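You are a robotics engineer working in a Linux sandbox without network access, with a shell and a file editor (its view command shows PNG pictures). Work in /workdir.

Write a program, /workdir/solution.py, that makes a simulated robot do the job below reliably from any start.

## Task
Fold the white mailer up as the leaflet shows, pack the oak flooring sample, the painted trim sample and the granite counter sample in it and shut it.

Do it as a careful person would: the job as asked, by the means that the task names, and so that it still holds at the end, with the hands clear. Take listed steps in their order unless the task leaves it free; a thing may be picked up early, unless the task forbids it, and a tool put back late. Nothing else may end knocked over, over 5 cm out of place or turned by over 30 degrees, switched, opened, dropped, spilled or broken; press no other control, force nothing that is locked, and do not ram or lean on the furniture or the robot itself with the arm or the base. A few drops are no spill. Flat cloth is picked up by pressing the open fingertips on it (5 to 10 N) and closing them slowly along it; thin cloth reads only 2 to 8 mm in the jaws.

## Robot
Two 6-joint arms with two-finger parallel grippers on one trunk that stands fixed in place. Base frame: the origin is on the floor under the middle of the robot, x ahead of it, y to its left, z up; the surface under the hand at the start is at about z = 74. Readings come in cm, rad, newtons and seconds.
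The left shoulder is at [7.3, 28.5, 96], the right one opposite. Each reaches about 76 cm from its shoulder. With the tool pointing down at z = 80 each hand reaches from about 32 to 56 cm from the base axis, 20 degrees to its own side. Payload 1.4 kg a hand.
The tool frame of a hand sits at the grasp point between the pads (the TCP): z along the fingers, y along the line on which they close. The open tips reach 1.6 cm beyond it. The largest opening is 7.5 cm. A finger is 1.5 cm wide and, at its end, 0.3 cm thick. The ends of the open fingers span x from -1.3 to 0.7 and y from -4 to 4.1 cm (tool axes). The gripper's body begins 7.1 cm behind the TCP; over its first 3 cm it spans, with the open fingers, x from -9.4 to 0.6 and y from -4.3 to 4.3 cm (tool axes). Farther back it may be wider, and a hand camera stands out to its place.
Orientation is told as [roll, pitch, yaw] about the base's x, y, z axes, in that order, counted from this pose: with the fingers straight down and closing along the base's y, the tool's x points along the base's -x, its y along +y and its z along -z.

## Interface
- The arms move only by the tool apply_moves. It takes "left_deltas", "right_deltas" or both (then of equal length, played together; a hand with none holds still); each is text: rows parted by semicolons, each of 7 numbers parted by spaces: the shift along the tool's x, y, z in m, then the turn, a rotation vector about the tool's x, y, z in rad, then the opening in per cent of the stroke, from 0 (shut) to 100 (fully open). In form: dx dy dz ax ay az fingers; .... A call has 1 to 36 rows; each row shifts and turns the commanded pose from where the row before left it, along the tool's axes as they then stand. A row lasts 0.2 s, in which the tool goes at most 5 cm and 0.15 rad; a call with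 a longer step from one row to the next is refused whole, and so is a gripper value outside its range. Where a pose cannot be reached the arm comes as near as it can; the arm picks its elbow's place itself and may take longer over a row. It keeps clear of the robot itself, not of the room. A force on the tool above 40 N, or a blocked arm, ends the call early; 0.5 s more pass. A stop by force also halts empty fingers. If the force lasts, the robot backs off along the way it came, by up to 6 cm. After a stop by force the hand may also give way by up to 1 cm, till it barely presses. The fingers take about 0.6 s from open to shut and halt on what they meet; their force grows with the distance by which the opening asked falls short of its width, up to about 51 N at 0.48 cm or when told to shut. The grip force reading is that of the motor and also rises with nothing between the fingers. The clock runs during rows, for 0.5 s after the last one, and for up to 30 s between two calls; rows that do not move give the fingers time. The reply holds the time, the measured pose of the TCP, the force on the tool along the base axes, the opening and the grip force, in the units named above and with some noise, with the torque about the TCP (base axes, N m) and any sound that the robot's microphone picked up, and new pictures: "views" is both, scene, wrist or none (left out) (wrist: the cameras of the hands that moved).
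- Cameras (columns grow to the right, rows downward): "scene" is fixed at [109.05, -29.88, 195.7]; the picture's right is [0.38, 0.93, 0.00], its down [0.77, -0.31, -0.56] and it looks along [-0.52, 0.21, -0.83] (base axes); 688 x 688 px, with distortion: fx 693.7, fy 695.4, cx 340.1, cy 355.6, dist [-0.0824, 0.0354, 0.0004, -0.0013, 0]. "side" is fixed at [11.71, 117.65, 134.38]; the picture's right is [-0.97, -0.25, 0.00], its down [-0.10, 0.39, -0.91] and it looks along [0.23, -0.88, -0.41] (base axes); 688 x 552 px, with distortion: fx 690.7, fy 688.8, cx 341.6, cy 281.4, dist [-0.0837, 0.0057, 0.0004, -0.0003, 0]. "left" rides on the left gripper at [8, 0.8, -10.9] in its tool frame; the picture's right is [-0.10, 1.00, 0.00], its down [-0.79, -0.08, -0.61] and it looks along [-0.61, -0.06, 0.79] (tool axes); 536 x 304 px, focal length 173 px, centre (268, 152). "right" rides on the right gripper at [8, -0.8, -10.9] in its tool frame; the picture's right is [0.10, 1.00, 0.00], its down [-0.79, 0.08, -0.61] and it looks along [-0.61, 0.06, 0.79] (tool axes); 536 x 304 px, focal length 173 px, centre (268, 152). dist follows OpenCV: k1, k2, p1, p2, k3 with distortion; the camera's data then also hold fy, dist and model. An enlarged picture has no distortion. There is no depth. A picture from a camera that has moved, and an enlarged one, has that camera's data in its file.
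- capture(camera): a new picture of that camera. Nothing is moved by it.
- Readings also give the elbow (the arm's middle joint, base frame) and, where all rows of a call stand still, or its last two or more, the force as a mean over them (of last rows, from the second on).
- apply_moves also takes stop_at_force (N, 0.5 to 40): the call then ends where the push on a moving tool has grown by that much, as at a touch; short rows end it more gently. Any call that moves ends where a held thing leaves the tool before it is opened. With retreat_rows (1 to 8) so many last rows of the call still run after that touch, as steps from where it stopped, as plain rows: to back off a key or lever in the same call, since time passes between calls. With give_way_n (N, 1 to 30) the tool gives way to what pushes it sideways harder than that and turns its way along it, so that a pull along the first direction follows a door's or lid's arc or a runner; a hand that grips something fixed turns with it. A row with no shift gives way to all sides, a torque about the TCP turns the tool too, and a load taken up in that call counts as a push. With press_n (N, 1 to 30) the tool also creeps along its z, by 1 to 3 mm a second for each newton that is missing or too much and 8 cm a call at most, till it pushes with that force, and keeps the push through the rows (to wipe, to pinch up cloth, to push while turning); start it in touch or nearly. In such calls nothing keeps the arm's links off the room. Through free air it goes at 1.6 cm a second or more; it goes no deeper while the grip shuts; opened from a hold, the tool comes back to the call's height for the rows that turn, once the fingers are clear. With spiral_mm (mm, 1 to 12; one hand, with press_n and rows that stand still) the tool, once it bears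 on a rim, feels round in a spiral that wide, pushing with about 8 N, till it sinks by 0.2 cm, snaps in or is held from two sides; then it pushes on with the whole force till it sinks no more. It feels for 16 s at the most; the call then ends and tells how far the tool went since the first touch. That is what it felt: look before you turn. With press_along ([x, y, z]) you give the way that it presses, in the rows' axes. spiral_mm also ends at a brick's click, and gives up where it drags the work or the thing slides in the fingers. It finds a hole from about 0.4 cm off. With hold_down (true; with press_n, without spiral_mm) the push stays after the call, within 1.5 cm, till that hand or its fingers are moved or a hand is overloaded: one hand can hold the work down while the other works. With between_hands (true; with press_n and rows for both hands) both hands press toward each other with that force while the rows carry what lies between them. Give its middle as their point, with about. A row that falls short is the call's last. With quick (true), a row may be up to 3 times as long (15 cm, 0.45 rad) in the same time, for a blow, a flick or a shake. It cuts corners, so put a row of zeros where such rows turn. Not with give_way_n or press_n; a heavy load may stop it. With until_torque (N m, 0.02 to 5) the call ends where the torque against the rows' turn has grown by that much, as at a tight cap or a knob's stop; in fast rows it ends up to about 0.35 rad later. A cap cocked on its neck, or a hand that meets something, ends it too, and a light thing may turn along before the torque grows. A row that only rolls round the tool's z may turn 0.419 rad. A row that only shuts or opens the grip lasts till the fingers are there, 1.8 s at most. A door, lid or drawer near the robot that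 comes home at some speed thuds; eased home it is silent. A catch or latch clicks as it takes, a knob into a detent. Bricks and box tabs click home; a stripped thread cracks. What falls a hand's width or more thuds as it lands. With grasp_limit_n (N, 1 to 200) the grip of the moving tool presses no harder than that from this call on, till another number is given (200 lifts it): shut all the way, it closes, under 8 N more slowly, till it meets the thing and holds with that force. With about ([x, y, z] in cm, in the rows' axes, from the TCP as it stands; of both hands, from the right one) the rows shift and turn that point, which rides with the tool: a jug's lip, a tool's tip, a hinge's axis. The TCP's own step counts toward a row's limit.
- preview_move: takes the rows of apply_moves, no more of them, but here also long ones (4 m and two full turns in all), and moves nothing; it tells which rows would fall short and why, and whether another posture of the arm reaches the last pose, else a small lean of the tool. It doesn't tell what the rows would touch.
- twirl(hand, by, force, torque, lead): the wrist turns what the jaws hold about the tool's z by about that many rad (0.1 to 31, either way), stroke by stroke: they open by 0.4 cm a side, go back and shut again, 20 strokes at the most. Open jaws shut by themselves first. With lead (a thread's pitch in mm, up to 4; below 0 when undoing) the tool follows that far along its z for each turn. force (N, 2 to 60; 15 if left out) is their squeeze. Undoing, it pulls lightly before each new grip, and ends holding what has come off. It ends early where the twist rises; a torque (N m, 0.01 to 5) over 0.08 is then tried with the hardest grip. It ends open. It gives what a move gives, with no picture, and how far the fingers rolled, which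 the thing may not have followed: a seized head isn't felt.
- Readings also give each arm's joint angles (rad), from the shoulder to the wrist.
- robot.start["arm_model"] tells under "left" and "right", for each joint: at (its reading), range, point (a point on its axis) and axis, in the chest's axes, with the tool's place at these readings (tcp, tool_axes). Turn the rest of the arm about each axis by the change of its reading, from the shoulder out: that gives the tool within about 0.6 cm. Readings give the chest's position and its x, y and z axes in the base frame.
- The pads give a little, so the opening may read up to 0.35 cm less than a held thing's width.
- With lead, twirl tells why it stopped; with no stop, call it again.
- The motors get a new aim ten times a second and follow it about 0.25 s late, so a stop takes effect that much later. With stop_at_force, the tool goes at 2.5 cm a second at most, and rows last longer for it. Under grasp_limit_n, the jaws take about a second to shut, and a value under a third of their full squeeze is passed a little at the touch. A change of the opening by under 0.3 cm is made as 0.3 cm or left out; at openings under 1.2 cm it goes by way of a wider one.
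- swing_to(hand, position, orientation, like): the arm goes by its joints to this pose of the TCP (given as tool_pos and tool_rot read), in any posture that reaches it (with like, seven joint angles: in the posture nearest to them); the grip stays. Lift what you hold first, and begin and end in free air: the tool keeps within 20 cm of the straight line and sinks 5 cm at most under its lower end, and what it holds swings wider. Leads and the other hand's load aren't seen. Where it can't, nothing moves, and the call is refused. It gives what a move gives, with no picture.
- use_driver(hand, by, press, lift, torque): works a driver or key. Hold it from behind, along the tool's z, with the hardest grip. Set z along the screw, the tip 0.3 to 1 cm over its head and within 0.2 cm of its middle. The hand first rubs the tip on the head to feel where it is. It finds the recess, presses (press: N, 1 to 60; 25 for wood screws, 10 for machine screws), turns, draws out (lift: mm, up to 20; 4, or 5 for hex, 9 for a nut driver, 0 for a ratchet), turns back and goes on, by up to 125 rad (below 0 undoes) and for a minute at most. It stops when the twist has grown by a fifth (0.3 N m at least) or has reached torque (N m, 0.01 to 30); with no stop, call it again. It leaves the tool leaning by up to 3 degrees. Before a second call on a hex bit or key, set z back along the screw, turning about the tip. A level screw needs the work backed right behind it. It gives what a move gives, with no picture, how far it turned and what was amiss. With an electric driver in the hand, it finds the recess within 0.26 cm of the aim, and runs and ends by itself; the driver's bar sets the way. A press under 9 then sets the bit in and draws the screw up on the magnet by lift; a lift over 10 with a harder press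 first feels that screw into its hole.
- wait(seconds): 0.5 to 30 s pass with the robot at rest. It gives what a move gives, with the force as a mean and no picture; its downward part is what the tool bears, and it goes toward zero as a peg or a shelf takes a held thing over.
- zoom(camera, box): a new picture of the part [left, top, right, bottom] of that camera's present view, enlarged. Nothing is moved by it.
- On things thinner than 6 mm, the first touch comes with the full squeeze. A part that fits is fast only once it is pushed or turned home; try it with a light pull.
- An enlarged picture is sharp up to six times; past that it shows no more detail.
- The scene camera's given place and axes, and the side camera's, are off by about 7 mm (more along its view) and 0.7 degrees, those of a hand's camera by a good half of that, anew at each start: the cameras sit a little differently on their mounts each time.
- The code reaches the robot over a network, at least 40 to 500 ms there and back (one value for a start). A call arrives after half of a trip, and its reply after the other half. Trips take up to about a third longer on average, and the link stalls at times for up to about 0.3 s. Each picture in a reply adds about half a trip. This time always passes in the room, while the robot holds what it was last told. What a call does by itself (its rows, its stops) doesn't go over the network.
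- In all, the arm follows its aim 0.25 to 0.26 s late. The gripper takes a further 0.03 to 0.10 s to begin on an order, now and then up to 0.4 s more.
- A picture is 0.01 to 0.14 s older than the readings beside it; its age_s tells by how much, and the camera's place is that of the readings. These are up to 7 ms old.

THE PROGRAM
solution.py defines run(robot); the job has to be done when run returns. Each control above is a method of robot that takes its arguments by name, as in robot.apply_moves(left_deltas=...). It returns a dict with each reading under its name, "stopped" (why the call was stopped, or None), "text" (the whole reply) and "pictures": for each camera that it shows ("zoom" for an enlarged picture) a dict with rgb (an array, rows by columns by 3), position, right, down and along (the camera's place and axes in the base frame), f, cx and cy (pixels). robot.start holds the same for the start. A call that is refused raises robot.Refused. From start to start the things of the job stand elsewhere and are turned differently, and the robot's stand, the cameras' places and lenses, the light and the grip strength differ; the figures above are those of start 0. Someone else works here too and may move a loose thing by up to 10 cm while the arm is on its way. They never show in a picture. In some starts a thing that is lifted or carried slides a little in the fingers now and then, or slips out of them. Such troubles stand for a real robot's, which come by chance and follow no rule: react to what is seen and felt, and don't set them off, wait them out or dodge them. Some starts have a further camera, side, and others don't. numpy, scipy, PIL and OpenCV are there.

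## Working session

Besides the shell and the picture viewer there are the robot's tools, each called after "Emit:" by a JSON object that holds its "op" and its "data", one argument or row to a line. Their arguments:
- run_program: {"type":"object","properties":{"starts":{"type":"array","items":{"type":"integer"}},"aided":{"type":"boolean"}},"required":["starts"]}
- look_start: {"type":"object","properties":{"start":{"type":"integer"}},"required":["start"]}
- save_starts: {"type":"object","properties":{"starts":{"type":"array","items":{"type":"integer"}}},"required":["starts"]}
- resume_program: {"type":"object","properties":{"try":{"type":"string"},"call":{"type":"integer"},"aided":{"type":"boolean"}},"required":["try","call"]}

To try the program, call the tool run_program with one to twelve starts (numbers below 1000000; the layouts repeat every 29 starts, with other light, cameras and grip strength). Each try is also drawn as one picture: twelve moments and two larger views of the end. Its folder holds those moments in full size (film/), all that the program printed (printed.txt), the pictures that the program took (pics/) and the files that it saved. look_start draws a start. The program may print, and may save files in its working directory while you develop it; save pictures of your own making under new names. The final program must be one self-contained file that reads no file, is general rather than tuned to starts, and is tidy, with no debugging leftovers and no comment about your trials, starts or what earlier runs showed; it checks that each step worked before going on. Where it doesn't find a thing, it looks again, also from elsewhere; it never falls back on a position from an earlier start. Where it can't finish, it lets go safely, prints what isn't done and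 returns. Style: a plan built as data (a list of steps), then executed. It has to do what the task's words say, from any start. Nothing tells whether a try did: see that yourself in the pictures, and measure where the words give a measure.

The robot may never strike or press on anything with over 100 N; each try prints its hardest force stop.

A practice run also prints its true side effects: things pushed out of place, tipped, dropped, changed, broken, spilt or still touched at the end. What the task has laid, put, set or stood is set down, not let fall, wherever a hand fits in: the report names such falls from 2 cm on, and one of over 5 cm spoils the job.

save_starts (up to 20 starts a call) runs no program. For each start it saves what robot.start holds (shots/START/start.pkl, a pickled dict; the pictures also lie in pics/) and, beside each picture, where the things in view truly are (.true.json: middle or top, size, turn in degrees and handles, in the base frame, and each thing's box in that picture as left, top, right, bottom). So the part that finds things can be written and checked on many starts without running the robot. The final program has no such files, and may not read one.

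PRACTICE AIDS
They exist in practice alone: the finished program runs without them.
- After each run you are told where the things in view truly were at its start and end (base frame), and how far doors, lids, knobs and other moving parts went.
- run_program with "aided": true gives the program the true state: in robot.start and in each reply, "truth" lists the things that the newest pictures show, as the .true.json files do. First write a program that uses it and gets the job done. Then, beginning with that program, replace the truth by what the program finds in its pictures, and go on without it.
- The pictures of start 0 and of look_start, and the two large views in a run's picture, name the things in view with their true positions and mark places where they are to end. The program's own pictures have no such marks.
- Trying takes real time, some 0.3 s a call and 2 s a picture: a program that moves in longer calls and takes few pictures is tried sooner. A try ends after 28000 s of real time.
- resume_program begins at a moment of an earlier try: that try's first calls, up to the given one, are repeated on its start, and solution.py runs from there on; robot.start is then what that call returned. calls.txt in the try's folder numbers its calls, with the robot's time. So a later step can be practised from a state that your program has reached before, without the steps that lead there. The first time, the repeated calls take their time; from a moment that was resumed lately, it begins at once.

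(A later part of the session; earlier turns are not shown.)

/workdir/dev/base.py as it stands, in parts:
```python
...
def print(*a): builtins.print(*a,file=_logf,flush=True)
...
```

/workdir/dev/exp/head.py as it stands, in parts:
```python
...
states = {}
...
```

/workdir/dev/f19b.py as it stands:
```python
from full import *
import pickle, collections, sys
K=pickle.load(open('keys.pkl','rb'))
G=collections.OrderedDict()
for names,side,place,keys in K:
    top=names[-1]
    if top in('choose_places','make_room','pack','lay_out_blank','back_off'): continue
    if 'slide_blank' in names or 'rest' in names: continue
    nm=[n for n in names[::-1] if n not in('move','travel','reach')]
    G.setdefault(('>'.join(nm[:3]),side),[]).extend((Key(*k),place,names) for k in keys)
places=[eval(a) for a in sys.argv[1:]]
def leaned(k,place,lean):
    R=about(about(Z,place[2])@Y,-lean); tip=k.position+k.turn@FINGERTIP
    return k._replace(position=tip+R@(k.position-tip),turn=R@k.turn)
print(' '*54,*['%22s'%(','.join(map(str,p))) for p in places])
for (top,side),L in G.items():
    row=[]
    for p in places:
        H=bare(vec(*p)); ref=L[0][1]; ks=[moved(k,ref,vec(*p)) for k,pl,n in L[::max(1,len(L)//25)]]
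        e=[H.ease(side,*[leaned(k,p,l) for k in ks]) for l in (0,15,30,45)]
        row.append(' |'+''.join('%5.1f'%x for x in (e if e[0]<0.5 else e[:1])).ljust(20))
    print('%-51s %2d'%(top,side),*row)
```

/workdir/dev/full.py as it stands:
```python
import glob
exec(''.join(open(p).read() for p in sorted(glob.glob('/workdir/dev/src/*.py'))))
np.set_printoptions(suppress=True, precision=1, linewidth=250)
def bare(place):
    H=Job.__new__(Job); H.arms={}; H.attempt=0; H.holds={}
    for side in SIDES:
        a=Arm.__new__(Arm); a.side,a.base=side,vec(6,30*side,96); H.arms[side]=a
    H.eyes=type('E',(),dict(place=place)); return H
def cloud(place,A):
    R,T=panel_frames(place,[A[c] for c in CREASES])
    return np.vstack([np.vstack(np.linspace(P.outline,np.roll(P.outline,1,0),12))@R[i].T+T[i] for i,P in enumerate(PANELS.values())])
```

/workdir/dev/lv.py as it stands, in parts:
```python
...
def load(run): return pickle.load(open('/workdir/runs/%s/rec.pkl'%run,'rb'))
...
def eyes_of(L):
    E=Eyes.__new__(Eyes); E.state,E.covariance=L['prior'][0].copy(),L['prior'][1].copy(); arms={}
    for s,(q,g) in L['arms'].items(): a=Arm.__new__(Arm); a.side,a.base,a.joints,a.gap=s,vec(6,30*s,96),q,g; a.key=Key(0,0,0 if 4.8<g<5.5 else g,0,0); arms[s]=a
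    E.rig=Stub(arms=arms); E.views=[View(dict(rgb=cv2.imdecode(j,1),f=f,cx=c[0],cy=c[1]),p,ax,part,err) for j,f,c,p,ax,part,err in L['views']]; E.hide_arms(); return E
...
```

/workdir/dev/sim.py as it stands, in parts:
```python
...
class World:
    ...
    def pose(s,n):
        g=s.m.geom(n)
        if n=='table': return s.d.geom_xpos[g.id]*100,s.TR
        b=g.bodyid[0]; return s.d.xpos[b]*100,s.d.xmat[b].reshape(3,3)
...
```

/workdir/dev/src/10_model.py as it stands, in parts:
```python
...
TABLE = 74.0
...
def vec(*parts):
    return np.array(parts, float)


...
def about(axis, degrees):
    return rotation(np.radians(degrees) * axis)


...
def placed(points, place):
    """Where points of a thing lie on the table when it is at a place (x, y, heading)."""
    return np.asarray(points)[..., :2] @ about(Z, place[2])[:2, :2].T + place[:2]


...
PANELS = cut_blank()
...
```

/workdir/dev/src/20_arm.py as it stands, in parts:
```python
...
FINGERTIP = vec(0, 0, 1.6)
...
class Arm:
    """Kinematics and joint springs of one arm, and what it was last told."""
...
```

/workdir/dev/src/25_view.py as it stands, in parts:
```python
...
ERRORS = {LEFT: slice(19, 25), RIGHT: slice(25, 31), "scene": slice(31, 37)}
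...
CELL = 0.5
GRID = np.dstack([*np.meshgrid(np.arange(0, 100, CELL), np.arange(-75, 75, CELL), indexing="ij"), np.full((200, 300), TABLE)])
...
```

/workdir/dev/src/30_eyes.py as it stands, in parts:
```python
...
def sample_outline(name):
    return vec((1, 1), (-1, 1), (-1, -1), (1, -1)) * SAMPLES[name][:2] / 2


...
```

Emit:
{"op": "run_program", "data": {
  "starts": [19],
  "aided": true
}}

```text
start 19: the program ran to its end; ended at 261 s after 163 calls; force stops 0; side effects: none; picture: runs/065_start19/film.png
truly, at the start (base frame, cm): white mailer middle [36.2, -24.5, 74.1], turned -137.0 degrees; oak flooring sample middle [70.8, -20.5, 74.8], turned -148.0 degrees; white mailer inside top [36.5, -24.8, 74.3], turned -137.0 degrees; painted trim sample middle [38.5, -55.9, 74.8], turned -26.0 degrees; granite counter sample middle [8.7, -46.8, 74.8], turned -77.0 degrees; white mailer left front ear middle [38.5, -10.3, 74.1], turned to -0.0 degrees (shut 90.0, open 0.0); white mailer front wall middle [30.1, -18.0, 74.1], turned to 0.0 degrees (shut 90.0, open 0.0); white mailer right inner wall middle [21.1, -38.6, 74.1], turned to 0.0 degrees (shut 90.0, open 0.0); white mailer left outer wall middle [45.7, -15.7, 74.1], turned to -0.0 degrees (shut 90.0, open 0.0); white mailer left wall top middle [48.5, -13.1, 74.1], turned to 0.0 degrees (shut 90.0, open 0.0); white mailer left inner wall middle [51.3, -10.5, 74.1], turned to 0.0 degrees (shut 90.0, open 0.0); white mailer right wall top middle [23.9, -36.0, 74.1], turned to 0.0 degrees (shut 90.0, open 0.0); white mailer right front ear middle [21.9, -25.9, 74.1], turned to -0.0 degrees (shut 90.0, open 0.0); white mailer right outer wall middle [26.8, -33.3, 74.1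], turned to -0.0 degrees (shut 90.0, open 0.0); white mailer right back ear middle [33.9, -38.7, 74.1], turned to 0.0 degrees (shut 90.0, open 0.0); white mailer right lid wing middle [40.3, -44.9, 74.1], turned to 0.0 degrees (shut 90.0, open 0.0)
truly, at the end (base frame, cm): white mailer middle [41.5, -19.2, 74.1], turned -113.0 degrees; oak flooring sample middle [51.8, -56.4, 75.0], turned -153.0 degrees; white mailer inside top [41.9, -19.4, 74.3], turned -113.0 degrees; painted trim sample middle [38.5, -55.9, 74.8], turned -26.0 degrees; granite counter sample middle [26.8, -53.0, 74.8], turned 58.0 degrees; white mailer right outer wall middle [36.4, -31.1, 74.2], turned to 0.0 degrees (shut 90.0, open 0.0); white mailer right back ear middle [45.0, -33.2, 74.2], turned to 0.0 degrees (shut 90.0, open 0.0); white mailer back wall middle [49.7, -22.8, 74.2], turned to 0.0 degrees (shut 90.0, open 0.0); white mailer right wall top middle [34.8, -34.6, 74.2], turned to 0.2 degrees (shut 90.0, open 0.0); white mailer right front ear middle [28.9, -26.2, 74.2], turned to 0.1 degrees (shut 90.0, open 0.0); white mailer right inner wall middle [33.3, -38.1, 74.2], turned to 0.0 degrees (shut 90.0, open 0.0); white mailer right lid wing middle [53.4, -36.2, 74.2], turned to 0.0 degrees (shut 90.0, open 0.0); white mailer front wall middle [33.3, -15.7, 74.2], turned to 0.0 degrees (shut 90.0, open 0.0); white mailer lid middle [57.8, -26.3, 74.2], turned to -0.0 degrees (shut 90.0, open 0.0); white mailer left back ear middle [54.1, -12.3, 74.2], turned to 0.0 degrees (shut 90.0, open 0.0); white mailer left outer wall middle [46.6, -7.4, 74.2], turned to 0.0 degrees (shut 90.0, open 0.0)
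truly, parts that move: white mailer left front ear turns from 90 (shut) to 0 (open) degrees: -0 at the start, -0 to -0 on the way, 0 at the end; white mailer front wall turns from 90 (shut) to 0 (open) degrees: 0 at the start, 0 to 0 on the way, 0 at the end; white mailer right inner wall turns from 90 (shut) to 0 (open) degrees: 0 at the start, 0 to 0 on the way, 0 at the end; white mailer left outer wall turns from 90 (shut) to 0 (open) degrees: -0 at the start, -0 to -0 on the way, 0 at the end; white mailer left wall top turns from 90 (shut) to 0 (open) degrees: 0 at the start, 0 to 0.1 on the way, 0.1 at the end; white mailer left inner wall turns from 90 (shut) to 0 (open) degrees: 0 at the start, 0 to 0 on the way, 0 at the end; white mailer right wall top turns from 90 (shut) to 0 (open) degrees: 0 at the start, 0 to 0.2 on the way, 0.2 at the end; white mailer right front ear turns from 90 (shut) to 0 (open) degrees: -0 at the start, -0 to 0.1 on the way, 0.1 at the end
Could not crease the left back ear: the ear stays down. Not done: crease the left back ear; crease the left inner wall; crease the right back ear; crease the right inner wall; stand the front wall up; fold the right front ear in; fold the left front ear in; raise the back wall; roll the left side over and lock it; roll the right side over and lock it; stand the box free; pack the oak flooring sample; pack the painted trim sample; pack the granite counter sample; fold the tuck; fold the wings; shut the lid.
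```

```bash
cd /workdir; cat runs/065_start19/log.txt | cut -c1-220
```

```text
== find the mailer and the samples call 0 t0
  L0 c4 t4 survey<locate q0.87 [ 36.4 -24.1 -46.5] d [0.2 0.4 0.5]
  L1 c8 t10 survey<locate q0.86 [ 35.9 -24.2 -45.9] d [-0.3  0.3  1.1]
     find oak f [ 70.  -19.5  32.5] d [-0.8  1.   0.5]
     find paint [ 39. -55. 155.] d [0.5 0.9 1. ]
     find grani NONE d [-8.7 46.8 77. ]
  L2 c12 t16 survey<locate q0.89 [ 35.9 -24.  -46.1] d [-0.3  0.5  0.9]
     find oak f [ 70.  -19.3  33.3] d [-0.8  1.2  1.3]
     find paint [ 38.8 -55.  156.2] d [0.2 0.9 2.2]
     find grani NONE d [-8.7 46.8 77. ]
  L3 c16 t21 survey<locate q0.91 [ 35.9 -24.  -46.1] d [-0.3  0.5  0.9]
     find oak f [ 70.1 -19.2  33.8] d [-0.7  1.2  1.8]
     find paint [ 38.8 -55.  157. ] d [0.3 0.9 3. ]
     find grani NONE d [-8.7 46.8 77. ]
  L4 c20 t26 survey<locate q0.90 [ 36.  -24.  -46.1] d [-0.2  0.5  0.9]
     find oak f [ 70.2 -19.2  32.5] d [-0.6  1.3  0.5]
     find paint [ 38.9 -55.  158.8] d [0.4 0.9 4.8]
     find grani [  8.8 -46.5 100.8] d [ 0.1  0.3 -2.2]
     work [ 42. -17. -16.] bench [ 42.  -12.5  -8. ]
== make room for the folding call 20 t26
  L5 c24 t32 find_sample<approach q0.87 [ 36.  -23.9 -46.1] d [-0.2  0.6  0.9]
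     find grani NONE d [ 1.9  7.9 -1.2]
  L6 c28 t38 survey<locate q0.87 [ 35.9 -23.9 -45.9] d [-0.3  0.6  1.1]
  L7 c32 t42 survey<locate q0.87 [ 35.9 -23.8 -45.6] d [-0.3  0.7  1.4]
     find grani NONE d [ 1.9  7.9 -1.2]
  L8 c36 t48 survey<locate q0.89 [ 35.8 -23.7 -45.6] d [-0.4  0.8  1.4]
     find grani NONE d [ 1.9  7.9 -1.2]
  L9 c40 t52 survey<locate q0.92 [ 35.9 -23.7 -45.6] d [-0.3  0.8  1.4]
     find grani [  7.5 -54.2 102.5] d [0.6 0.1 0.5]
  L10 c45 t59 find_sample<approach q0.92 [ 35.9 -23.6 -45.7] d [-0.3  0.9  1.3]
     find grani [  7.3 -54.4 101. ] d [ 0.4  0.  -1. ]
  L11 c54 t79 find_sample<shift q0.90 [ 35.9 -23.6 -45.7] d [-0.3  0.9  1.3]
     find grani [ 27.5 -52.   62.5] d [0.7 1.  4.5]
  L12 c58 t86 find_sample<approach q0.86 [ 35.9 -23.5 -45.6] d [-0.3  1.   1.4]
     find oak f [ 70.5 -19.   37.5] d [-0.3  1.5  5.5]
  L13 c62 t94 find_sample<nudge q0.91 [ 36.1 -23.5 -45.7] d [-0.1  1.   1.3]
     find oak f [ 63.4 -23.3  30. ] d [-0.7  1.7  0. ]
  L14 c66 t100 find_sample<approach q0.92 [ 36.1 -23.5 -45.7] d [-0.1  1.   1.3]
     find oak f [ 63.5 -23.5  32.5] d [-0.6  1.5  2.5]
  L15 c75 t116 find_sample<shift q0.90 [ 36.1 -23.5 -45.7] d [-0.1  1.   1.3]
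     find oak f [ 52.5 -54.6  30. ] d [0.7 1.8 3. ]
== lay out the blank call 75 t116
  L16 c79 t126 reach<slide_blank q0.91 [ 36.1 -23.5 -45.6] d [-0.1  1.   1.4]
  L17 c83 t134 slide_blank<lay_out_blank q0.92 [ 41.4 -18.5 -26.8] d [-0.2  1.1  1.2]
  L18 c87 t139 reach<slide_blank q0.90 [ 41.4 -18.4 -26.8] d [-0.2  1.2  1.2]
  L19 c91 t145 slide_blank<lay_out_blank q0.93 [ 41.3 -17.5 -23.6] d [-0.2  1.2  1.4]
  L20 c95 t149 reach<slide_blank q0.91 [ 41.3 -17.5 -23.6] d [-0.2  1.2  1.4]
  L21 c99 t155 slide_blank<lay_out_blank q0.93 [ 41.2 -17.2 -23.1] d [-0.2  1.2  1.9]
  L22 c103 t159 reach<slide_blank q0.90 [ 41.2 -17.2 -23.1] d [-0.2  1.2  1.9]
  L23 c107 t165 slide_blank<lay_out_blank q0.93 [ 41.5 -17.1 -21.3] d [-0.2  1.2  1.7]
== crease the left back ear call 107 t165
  L24 c111 t171 reach<arrive q0.94 [ 41.5 -17.1 -21.3] d [-0.2  1.2  1.7]
  L25 c117 t185 fold_back_ear q0.93 [ 41.5 -17.1 -21.7] d [-0.2  1.2  1.3]
  TROUBLE the ear stays down @ fold_back_ear call 117 | l tip [ 7.7  6.8 15.9] gap 5.47 F [-4.5  2.  -1.6] | r tip [4.  6.1 0.6] gap 0.00 F [ 1.8 -1.3 24. ]
     call 118 every row is in reach
     call 120 every row is in reach
  L26 c124 t193 back_off q0.93 [ 41.4 -17.4 -21.5] d [-0.2  1.2  1.5]
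== crease the left back ear attempt 1 call 124 t193
  L27 c128 t198 reach<arrive q0.93 [ 41.4 -17.4 -21.4] d [-0.2  1.2  1.6]
  L28 c134 t212 fold_back_ear q0.94 [ 41.5 -17.5 -21.8] d [-0.1  1.2  1.2]
  TROUBLE the ear stays down @ fold_back_ear call 134 | l tip [ 7.5  6.7 15.1] gap 5.38 F [-2.1  2.2 -2.3] | r tip [4.  6.1 0.5] gap 0.00 F [-0.2 -1.4 25.4]
     call 135 every row is in reach
     call 137 every row is in reach
  L29 c141 t220 back_off q0.94 [ 41.4 -17.8 -21.7] d [-0.2  1.1  1.3]
== crease the left back ear attempt 2 call 141 t220
  L30 c145 t226 survey<locate q0.86 [ 41.3 -17.9 -21.5] d [-0.3  1.   1.5]
  L31 c149 t231 survey<locate q0.83 [ 41.3 -17.9 -21.5] d [-0.3  1.   1.5]
     find oak f [ 52.5 -54.7  31.7] d [0.7 1.7 4.7]
     find paint [ 39.5 -54.5 160. ] d [1.  1.4 6. ]
     find grani [ 28.  -51.9  58.8] d [1.2 1.1 0.8]
  L32 c153 t238 reach<arrive q0.95 [ 41.3 -17.8 -21.5] d [-0.3  1.1  1.5]
  L33 c159 t253 fold_back_ear q0.93 [ 41.3 -17.9 -21.8] d [-0.3  1.1  2.2]
  TROUBLE the ear stays down @ fold_back_ear call 159 | l tip [ 6.7  6.7 16.1] gap 5.50 F [ 8.  -6.8  0.4] | r tip [4.1 6.2 0.6] gap 0.00 F [ 0.7 -0.9 24.2]
== let go call 159 t253
     call 160 every row is in reach
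     call 162 every row is in reach
END t261 calls 163
```

View /workdir/runs/065_start19/film.png

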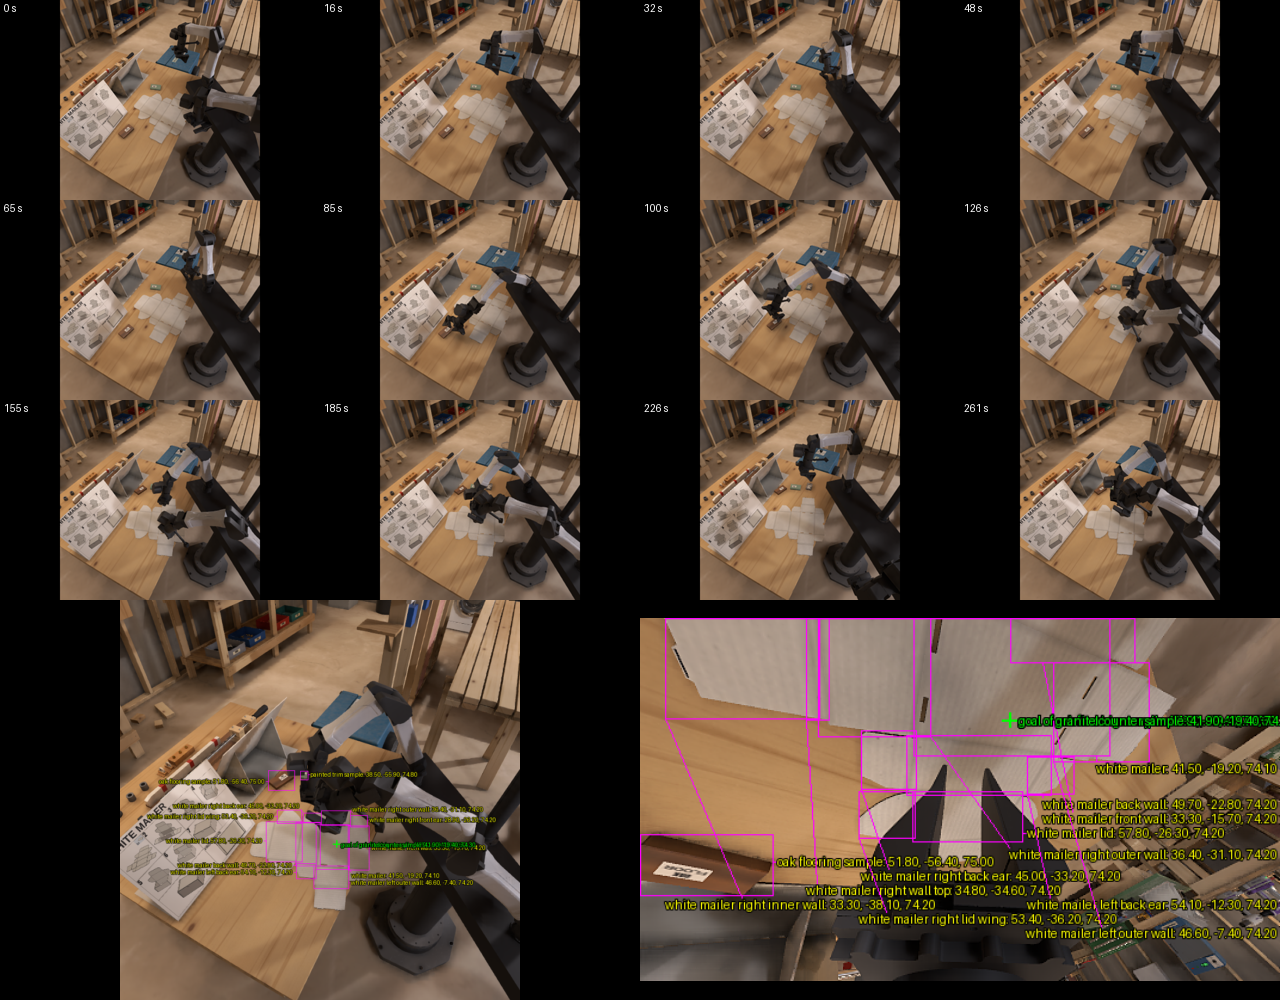

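```bash
cd /workdir/dev; cat cl.py; cat lv.py; python3 cl.py 065_start19 108 118; python3 lv.py 065_start19 24 25
```

```text
"""cl.py RUN from to [keys]: per call readings and truth"""
from lv import *
rec,looks=load(sys.argv[1]); keys=sys.argv[4:]
np.set_printoptions(precision=1)
for n in range(int(sys.argv[2]),int(sys.argv[3])+1):
    name,kw,r=rec[n]
    if 't' not in r: continue
    T={t['name'].replace('white mailer ',''):t for t in r.get('truth') or []}
    o=[]
    for k in keys:
        for m,t in T.items():
            if m.startswith(k): o.append('%s=%s'%(k,t['now'] if 'now' in t else '%s y%s%s'%(t['centre'],t['yaw'],' tilt%s'%t['tilt'] if t.get('tilt') else ''))); break
    print(n,'t%.0f'%r['t'],*['%s[%d] %s g%.2f F%s'%(h[0],kw[h+'_deltas'].count(';')+1,np.array(r[h+'_tool_pos']),r[h+'_gripper_width'],np.array(r[h+'_force'])) for h in('left','right') if h+'_deltas' in kw],*o)
"""lv.py RUN L# [L#...] : draws recorded looks"""
from vlib import *
def load(run): return pickle.load(open('/workdir/runs/%s/rec.pkl'%run,'rb'))
class Stub:
    def __init__(s,**k): s.__dict__.update(k)
def eyes_of(L):
    E=Eyes.__new__(Eyes); E.state,E.covariance=L['prior'][0].copy(),L['prior'][1].copy(); arms={}
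    for s,(q,g) in L['arms'].items(): a=Arm.__new__(Arm); a.side,a.base,a.joints,a.gap=s,vec(6,30*s,96),q,g; a.key=Key(0,0,0 if 4.8<g<5.5 else g,0,0); arms[s]=a
    E.rig=Stub(arms=arms); E.views=[View(dict(rgb=cv2.imdecode(j,1),f=f,cx=c[0],cy=c[1]),p,ax,part,err) for j,f,c,p,ax,part,err in L['views']]; E.hide_arms(); return E
def truth_at(rec,n):
    A={}; P=None
    for _,_,r in rec[:n+1]:
        for t in r.get('truth') or []:
            m=t['name']
            if m=='white mailer': P=vec(*t['centre'][:2],wrapped(t['yaw']+90))
            elif 'now' in t and m.startswith('white mailer'): A[m[13:].replace('lid wing','wing').replace('tuck flap','tuck')]=t['now']
    return P,vec(*[A.get(c,0) for c in CREASES])
if __name__=='__main__':
    ims=[]; run=None
    for a in sys.argv[1:]:
        if '_' in a: run=a; rec,looks=load(run); continue
        L=looks[int(a)]; ims+=draw(eyes_of(L).views,L['state'],run[4:]+' L'+a)
    sheet(ims)
108 t171 l[13] [ 53.2 -11.3  80.9] g5.47 F[-0.3 -0.5  0.2] r[13] [ 42.6 -25.9  77.7] g0.00 F[-2.6  0.5  1.4]
112 t175 r[7] [ 42.2 -26.   75.3] g0.00 F[ 4.1 -1.7 22.8]
113 t178 l[8] [ 52.  -13.3  78.7] g5.52 F[5.  2.6 3.8]
114 t185 l[31] [ 50.5 -16.4  93.5] g5.47 F[-4.5  2.  -1.6]
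```

View /workdir/pics/m.png

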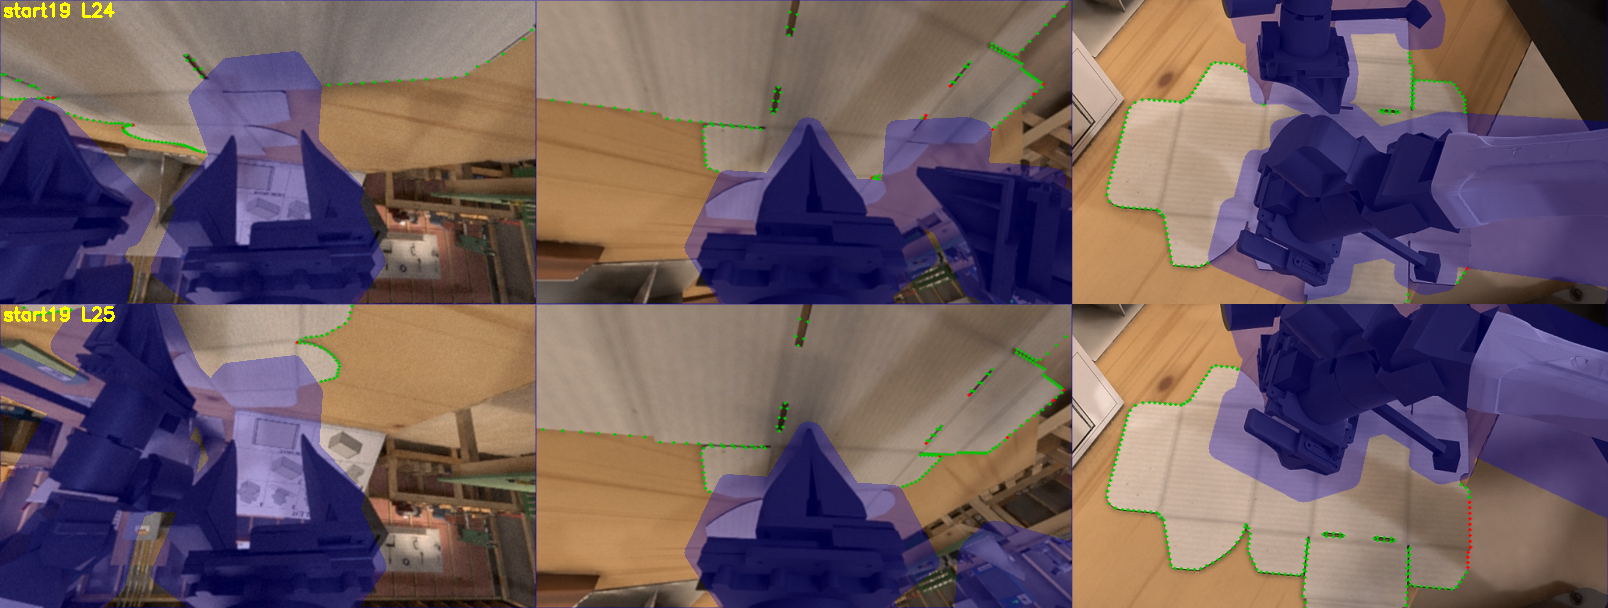

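```bash
cd /workdir/dev; cat > tp.py <<'E'
"""tp.py RUN call side finger: tip in box frame after that call, by the last look's state"""
from lv import *
def tip(run,n,side,finger):
    rec,looks=load(run); L=[l for l in looks if l['call']<=n][-1]; st=L['state']; r=rec[n][2]
    a=Arm(side,r); E=eyes_of(L); E.state=st
    return rec,L,a,E,r
if __name__=='__main__':
    run=sys.argv[1]
    for n in map(int,sys.argv[4:]):
        rec,L,a,E,r=tip(run,n,int(sys.argv[2]),int(sys.argv[3]))
        print(n, np.round(a.joints,2), r[a.name+'_force'])
E
python3 tp.py 065_start19 1 1 108 113; sed -n 1,120p src/30_eyes.py
```

```text
108 [-0.7   1.02  1.18  0.11  0.02 -0.14] [-0.3, -0.5, 0.2]
113 [-0.74  1.08  1.14  0.08  0.01 -0.17] [5.0, 2.6, 3.8]
# ---------------------------------------------------------------- finding things on the table

Sample = namedtuple("Sample", "length width colour least_match")
THICKNESS = 1.6
SAMPLES = {"oak flooring sample": Sample(10, 5.4, "oak", 0.4), "painted trim sample": Sample(9, 5.4, "sage", 0.46),
           "granite counter sample": Sample(7.6, 5, "grey", 0.5)}
COLOURS = {"wood": ((0, 0, 0), (0.11, 0.03, 0.5)), "grey": ((0.42, 0, 0), (0.14, 0.045, 0.6)),
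           "oak": ((-0.08, -0.07, -0.6), (0.25, 0.025, 0.32)), "sage": ((0.47, 0.12, 0), (0.14, 0.05, 0.5))}


def likeness(colours, kind):
    mean, spread = COLOURS[kind]
    return np.exp(-np.sum(((colours - mean) / spread) ** 2, 2) / 2)


def sample_outline(name):
    return vec((1, 1), (-1, 1), (-1, -1), (1, -1)) * SAMPLES[name][:2] / 2


def footprint(outlines, margin=0.0, origin=GRID[0, 0, :2], shape=GRID.shape[:2]):
    """The table's cells that the outlines, grown by the margin, cover."""
    cells = np.zeros(shape, np.uint8)
    for outline in outlines:
        cv2.fillPoly(cells, [np.int32(np.round((outline[:, 1::-1] - origin[::-1]) / CELL * 16))], 1, shift=4)
    return cv2.distanceTransform(1 - cells, cv2.DIST_L2, 5) * CELL <= margin


def matches(evidence, outlines):
    """For each cell: how well a patch of these outlines round it, with a clear rim, agrees with the evidence (-1 to 1)."""
    half = int(min(45, np.abs(np.vstack(outlines)).max()) / CELL) + 6
    body, grown = (footprint(outlines, margin, vec(-half, -half) * CELL, (2 * half + 1,) * 2) for margin in (0, 2))
    rim = grown & ~body
    return cv2.filter2D(np.float32(evidence), -1, np.float32(body / body.sum() - rim / rim.sum()) / 2, borderType=cv2.BORDER_CONSTANT)


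def best_place(scores, turns, near, radius):
    """The place and score of the peak in the maps, one for each turn, within a radius of a point."""
    scores = np.array(scores) * (np.linalg.norm(GRID[..., :2] - near[:2], axis=2) < radius)
    top = np.unravel_index(scores.argmax(), scores.shape)
    close = np.argwhere(scores >= scores[top] - 0.025)
    close = close[np.abs(close[:, 1:] - top[1:]).max(1) < 4]
    turn = turns[top[0]] + wrapped(turns[close[:, 0]] - turns[top[0]], 180).mean()
    return vec(*GRID[close[:, 1], close[:, 2], :2].mean(0), turn), scores[top]


def shadow(state, camera):
    """The panels' outlines as a camera sees them against the table, from the mailer's place."""
    outlines = [panel.outline @ turn.T + shift for panel, turn, shift in zip(PANELS.values(), *panel_frames(state[PLACE], state[ANGLES]))]
    return [(camera + (points - camera) * (camera[2] - TABLE) / np.maximum(2, camera[2] - points[:, 2:]))[:, :2] - state[:2]
            for points in outlines]


def camera_axes(picture):
    return Rotation.from_matrix(np.column_stack([picture[axis] for axis in ("right", "down", "along")])).as_matrix()


def mount_error(picture, position, axes, gap):
    """How far a hand's camera sits off its given place in the tool's axes, by the open fingertips; None if they don't show."""
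    centre, equations = vec(picture["cx"], picture["cy"]), []
    for finger in SIDES:
        tip = (vec(0.55, finger * (gap / 2 + 0.17), 1.6) - position) @ axes
        left, top = np.round(tip[:2] / tip[2] * picture["f"] + centre).astype(int) - 14
        patch = cv2.resize(np.float32(picture["rgb"][top:top + 29, left:left + 29, 0]), None, fx=4, fy=4, interpolation=cv2.INTER_CUBIC)
        dark, light = np.percentile(patch, (4, 70))
        blobs = cv2.connectedComponents(np.uint8(patch < (dark + light) / 2))[1]
        rows, columns = np.nonzero(blobs == np.bincount(blobs[-1], blobs[-1] > 0).argmax())
        if light < 2 * dark or rows.min() == 0:
            return None
        u, v = (vec(columns[rows < rows.min() + 6].mean(), rows.min() + 4) / 4 - 0.375 + (left, top) - centre) / picture["f"]
        equations += [(1, 0, -u, tip[0] - u * tip[2]), (0, 1, -v, tip[1] - v * tip[2])]
    error, misfit = np.linalg.lstsq(np.array(equations)[:, :3], np.array(equations)[:, 3], rcond=None)[:2]
    return axes @ error if misfit[0] < 0.02 else None


def forgotten(state, covariance, part, mean, spreads):
    """The state and its covariance with all that was learnt of one part put aside for a new guess."""
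    state, covariance = state.copy(), covariance.copy()
    covariance[part] = covariance[:, part] = 0
    state[part], covariance[part, part] = mean, np.diag(np.square(spreads))
    return state, covariance


Fit = namedtuple("Fit", "merit share state covariance doubts at_odds")
Fit.__doc__ = """A fit's merit, the share of the cut edges that it meets, its result,
the creases whose panels it misses and whether it misses most of what one of the views shows."""


class Eyes:
    """Keeps track of the mailer, the samples, the free table and the errors of the arms' readings."""

    JOINT_ERROR, SCENE_ERROR = vec(0.5, 0.5, 0.6, 1.2, 1.1, 1.6), vec(0.7, 0.7, 0.7, 0.7, 0.7, 1.5)
    DRIFT = np.r_[1.2, 1.2, 4, np.full(len(CREASES), 2), np.tile(0.4 * JOINT_ERROR, 2), np.full(6, 0.02)]

    def __init__(self, rig):
        self.rig, self.views, self.tables, self.samples = rig, [], [], {}
        self.state = np.r_[38, np.zeros(STATE_SIZE - 1)]
        self.covariance = np.diag(np.r_[self.DRIFT[PLACE], np.ones(len(CREASES)), np.tile(self.JOINT_ERROR, 2), self.SCENE_ERROR] ** 2)
        self.scene = rig.robot.start["pictures"]["scene"]
        self.mounts, self.mount_errors = {}, {side: [] for side in SIDES}
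        for side, arm in rig.arms.items():
            picture, (position, turn) = rig.robot.start["pictures"][arm.name], arm.reading
            self.mounts[side] = (picture["position"] - position) @ turn, turn.T @ camera_axes(picture)
            self.hand_view(side, picture)

    @property
    def place(self):
        return self.state[PLACE].copy()

    def angle(self, crease, side=None):
        return self.state[ENTRY[sided(side, crease)]]

    def rolled(self, side):
        return sum(self.angle(crease, side) for crease in ("outer wall", "wall top", "inner wall")) > 200

    def point(self, part, x, y):
        """Where a point of the flat blank has got to with its panel, in the mailer's frame."""
        turn, shift = (frames[PARTS.index(part)] for frames in panel_frames(np.zeros(3), self.state[ANGLES]))
        return turn @ vec(x, y, CARD / 2) + shift - TABLE * Z

    def inner_rise(self, side):
```

```bash
cd /workdir/dev; sed -n 120,293p src/30_eyes.py | grep -n "offset" ; cat > tp.py <<'E'
"""tp.py RUN side finger calls: tip in box frame after that call, by the last look's state"""
from lv import *
run=sys.argv[1]; side=int(sys.argv[2]); finger=int(sys.argv[3]); rec,looks=load(run); np.set_printoptions(precision=2,suppress=True)
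for n in map(int,sys.argv[4:]):
    L=[l for l in looks if l['call']<=n][-1]; st=L['state']; r=rec[n][2]
    a=Arm(side,r); a.offset=np.radians(st[ERRORS[side]]); p,t=a.pose(); ax=about(Z,st[2])@np.diag([1,side,1])
    tip=ax.T@(p+t@(FINGERTIP+side*finger*a.gap/2*Y)-vec(*st[:2],TABLE))
    print(n,'tip',tip,'z',ax.T@t[:,2],'y',ax.T@t[:,1],'q',a.joints,'off',st[ERRORS[side]],'F',r[a.name+'_force'])
E
python3 tp.py 065_start19 1 1 108 113 128 130 153 155;  grep -n "crease the left back ear" -A4 ../runs/062_start181/log.txt | cut -c1-120 | head
```

```text
117:                arm.offset = np.radians(self.state[ERRORS[side]])
108 tip [ 8.49 15.31  3.03] z [ 0.62 -0.19 -0.76] y [ 0.12  0.98 -0.15] q [-0.7   1.02  1.18  0.11  0.02 -0.14] off [ 2.57  0.62  0.13  6.76 -0.7  -4.57] F [-0.3, -0.5, 0.2]
113 tip [ 8.23 12.75  0.79] z [ 0.61 -0.21 -0.76] y [ 0.14  0.98 -0.16] q [-0.74  1.08  1.14  0.08  0.01 -0.17] off [ 2.38  0.6   0.14  6.69 -0.43 -4.8 ] F [5.0, 2.6, 3.8]
18:== crease the left back ear call 37 t40
19-  L8 c41 t44 reach<arrive q0.96 [36.6  0.5  0.2] d [0.  0.5 1.2]
20-  L9 c47 t56 fold_back_ear q0.96 [36.7  0.5  0.2] d [0.1 0.5 1.2] lbe=42(41)
21-  L10 c51 t59 reach<arrive q0.94 [36.7  0.5  0.1] d [0.1 0.5 1.1]
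22-  L11 c55 t66 fold_back_ear q0.95 [36.7  0.5  0.1] d [0.1 0.5 1.1] lbe=91(90)Traceback (most recent call last):
  File "/workdir/dev/tp.py", line 6, in <module>
    a=Arm(side,r); a.offset=np.radians(st[ERRORS[side]]); p,t=a.pose(); ax=about(Z,st[2])@np.diag([1,side,1])
  File "<string>", line 164, in __init__
  File "<string>", line 170, in read
KeyError: 'left_tool_pos'
```

```bash
cd /workdir/dev; python3 f19b.py 39.5,-14,0 38,-15.5,0 38,-15,4 37,-16,4 2>&1 | cut -c1-150 | sed -n '1,28p'
```

```text
                                                                   39.5,-14,0             38,-15.5,0               38,-15,4               37,-16,4
fold_back_ear>lift_edge>arrive                       1  | -0.8  4.7 10.2  6.0  | -0.3  5.1  9.0  4.6  |  1.4                 |  1.7               
fold_back_ear>lift_edge>arrive                      -1  |  5.2                 |  5.6                 |  5.2                 |  5.4               
fold_back_ear>lift_edge                              1  | -5.6 -0.6  4.5  9.7  | -5.3 -0.4  4.5  9.5  | -3.8  0.7  5.4  8.9  | -3.6  0.8  5.4  7.9
fold_back_ear>arrive                                 1  |  7.1                 |  7.8                 |  9.9                 | 10.3               
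fold_back_ear                                        1  |  3.1                 |  3.5                 |  5.0                 |  5.2               
lift_inner_wall>lift_edge>arrive                     1  |  7.6                 |  7.9                 |  8.6                 |  8.1               
lift_inner_wall>lift_edge                            1  |  3.3                 |  3.5                 |  4.1                 |  4.2               
fold_back_ear>lift_edge                             -1  |  1.7                 |  2.3                 |  1.9                 |  2.2               
fold_back_ear>arrive                                -1  |  7.2                 |  7.3                 |  6.7                 |  6.8               
fold_back_ear                                       -1  |  7.6                 |  7.7                 |  7.2                 |  7.3               
lift_inner_wall>lift_edge>arrive                    -1  |  6.8                 |  6.9                 |  6.5                 |  6.6               
lift_inner_wall>lift_edge                           -1  |  3.6                 |  3.7                 |  3.4                 |  3.5               
stand_front_wall>crease_front_wall>take_inner_wall  -1  |  2.4                 |  2.4                 |  1.6                 |  1.6               
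stand_front_wall>crease_front_wall                   1  |  5.0                 |  4.5                 |  4.0                 |  4.0               
stand_front_wall>crease_front_wall                  -1  | -0.1 -3.1 -9.5-13.3  | -0.2 -3.2-10.2-14.2  | -1.3 -2.4 -9.8-13.8  | -1.3 -2.4-10.4-14.5
stand_front_wall>arrive                              1  |  7.1                 |  5.6                 |  5.1                 |  4.1               
stand_front_wall>arrive                             -1  |  7.8                 |  8.1                 |  7.6                 |  7.8               
stand_front_wall                                     1  |  7.1                 |  5.6                 |  5.4                 |  4.4               
fold_front_ear>hold_front_wall                       1  | 10.2                 | 10.4                 |  9.8                 |  8.8               
fold_front_ear                                      -1  | -0.0 -0.7 -1.4 -2.6  | -0.8 -1.7 -2.7 -3.9  | -1.3 -2.4 -3.6 -5.0  | -1.8 -3.0 -4.4 -6.3
fold_front_ear>hold_front_wall                      -1  |  5.2                 |  4.5                 |  3.6                 |  3.1               
fold_front_ear>release>let_go                        1  |  9.8                 | 10.1                 |  9.8                 |  8.8               
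fold_front_ear                                       1  |  7.3                 |  7.5                 |  6.7                 |  5.7               
raise_back_wall>take_back_ear                        1  | -5.1  0.0  5.1  8.6  | -4.9  0.1  5.0  8.3  | -3.6  1.1  5.7  7.9  | -3.5  1.1  5.5  7.7
raise_back_wall>swing_back_wall                      1  | -4.7  0.6  0.6 -3.5  | -4.4  0.6 -0.9 -3.5  | -3.1  0.6 -1.6 -4.0  | -3.0 -0.4 -2.6 -4.1
raise_back_wall>take_back_ear>release               -1  |  3.7                 |  2.9                 |  2.1                 |  1.6               
raise_back_wall>take_back_ear                       -1  |  5.1                 |  5.5                 |  5.3                 |  5.6               
```

```bash
cd /workdir/dev; cat > fmap.py <<'E'
"""fmap.py RUN: free table map, keep-out and samples at the start of make_room"""
from full import *
import pickle,sys
S=pickle.load(open('/workdir/runs/%s/states.pkl'%sys.argv[1],'rb')); st=[pickle.loads(v) for v in S.values()]
s=st[1]; T=s['job']['table']; im=np.dstack([np.uint8(T)*160]*3)
def px(p): return np.int32((p[:,1::-1]-GRID[0,0,1::-1])/CELL)
for t,c in ((st[1],(0,0,255)),(st[2],(0,255,0))):
    for n,p in t['eyes']['samples'].items(): cv2.polylines(im,[px(placed(sample_outline(n),p))],True,c)
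    for pn in PANELS.values(): cv2.polylines(im,[px(placed(pn.outline,t['eyes']['state'][:3]))],True,c)
im=im[::-1,::-1]; k=900/im.shape[1]; cv2.imwrite('/workdir/pics/m.png',cv2.resize(im,None,fx=k,fy=k,interpolation=0)); print(GRID[0,0],GRID[-1,-1])
E
python3 fmap.py 065_start19
```

```text
[  0. -75.  74.] [99.5 74.5 74. ]
```

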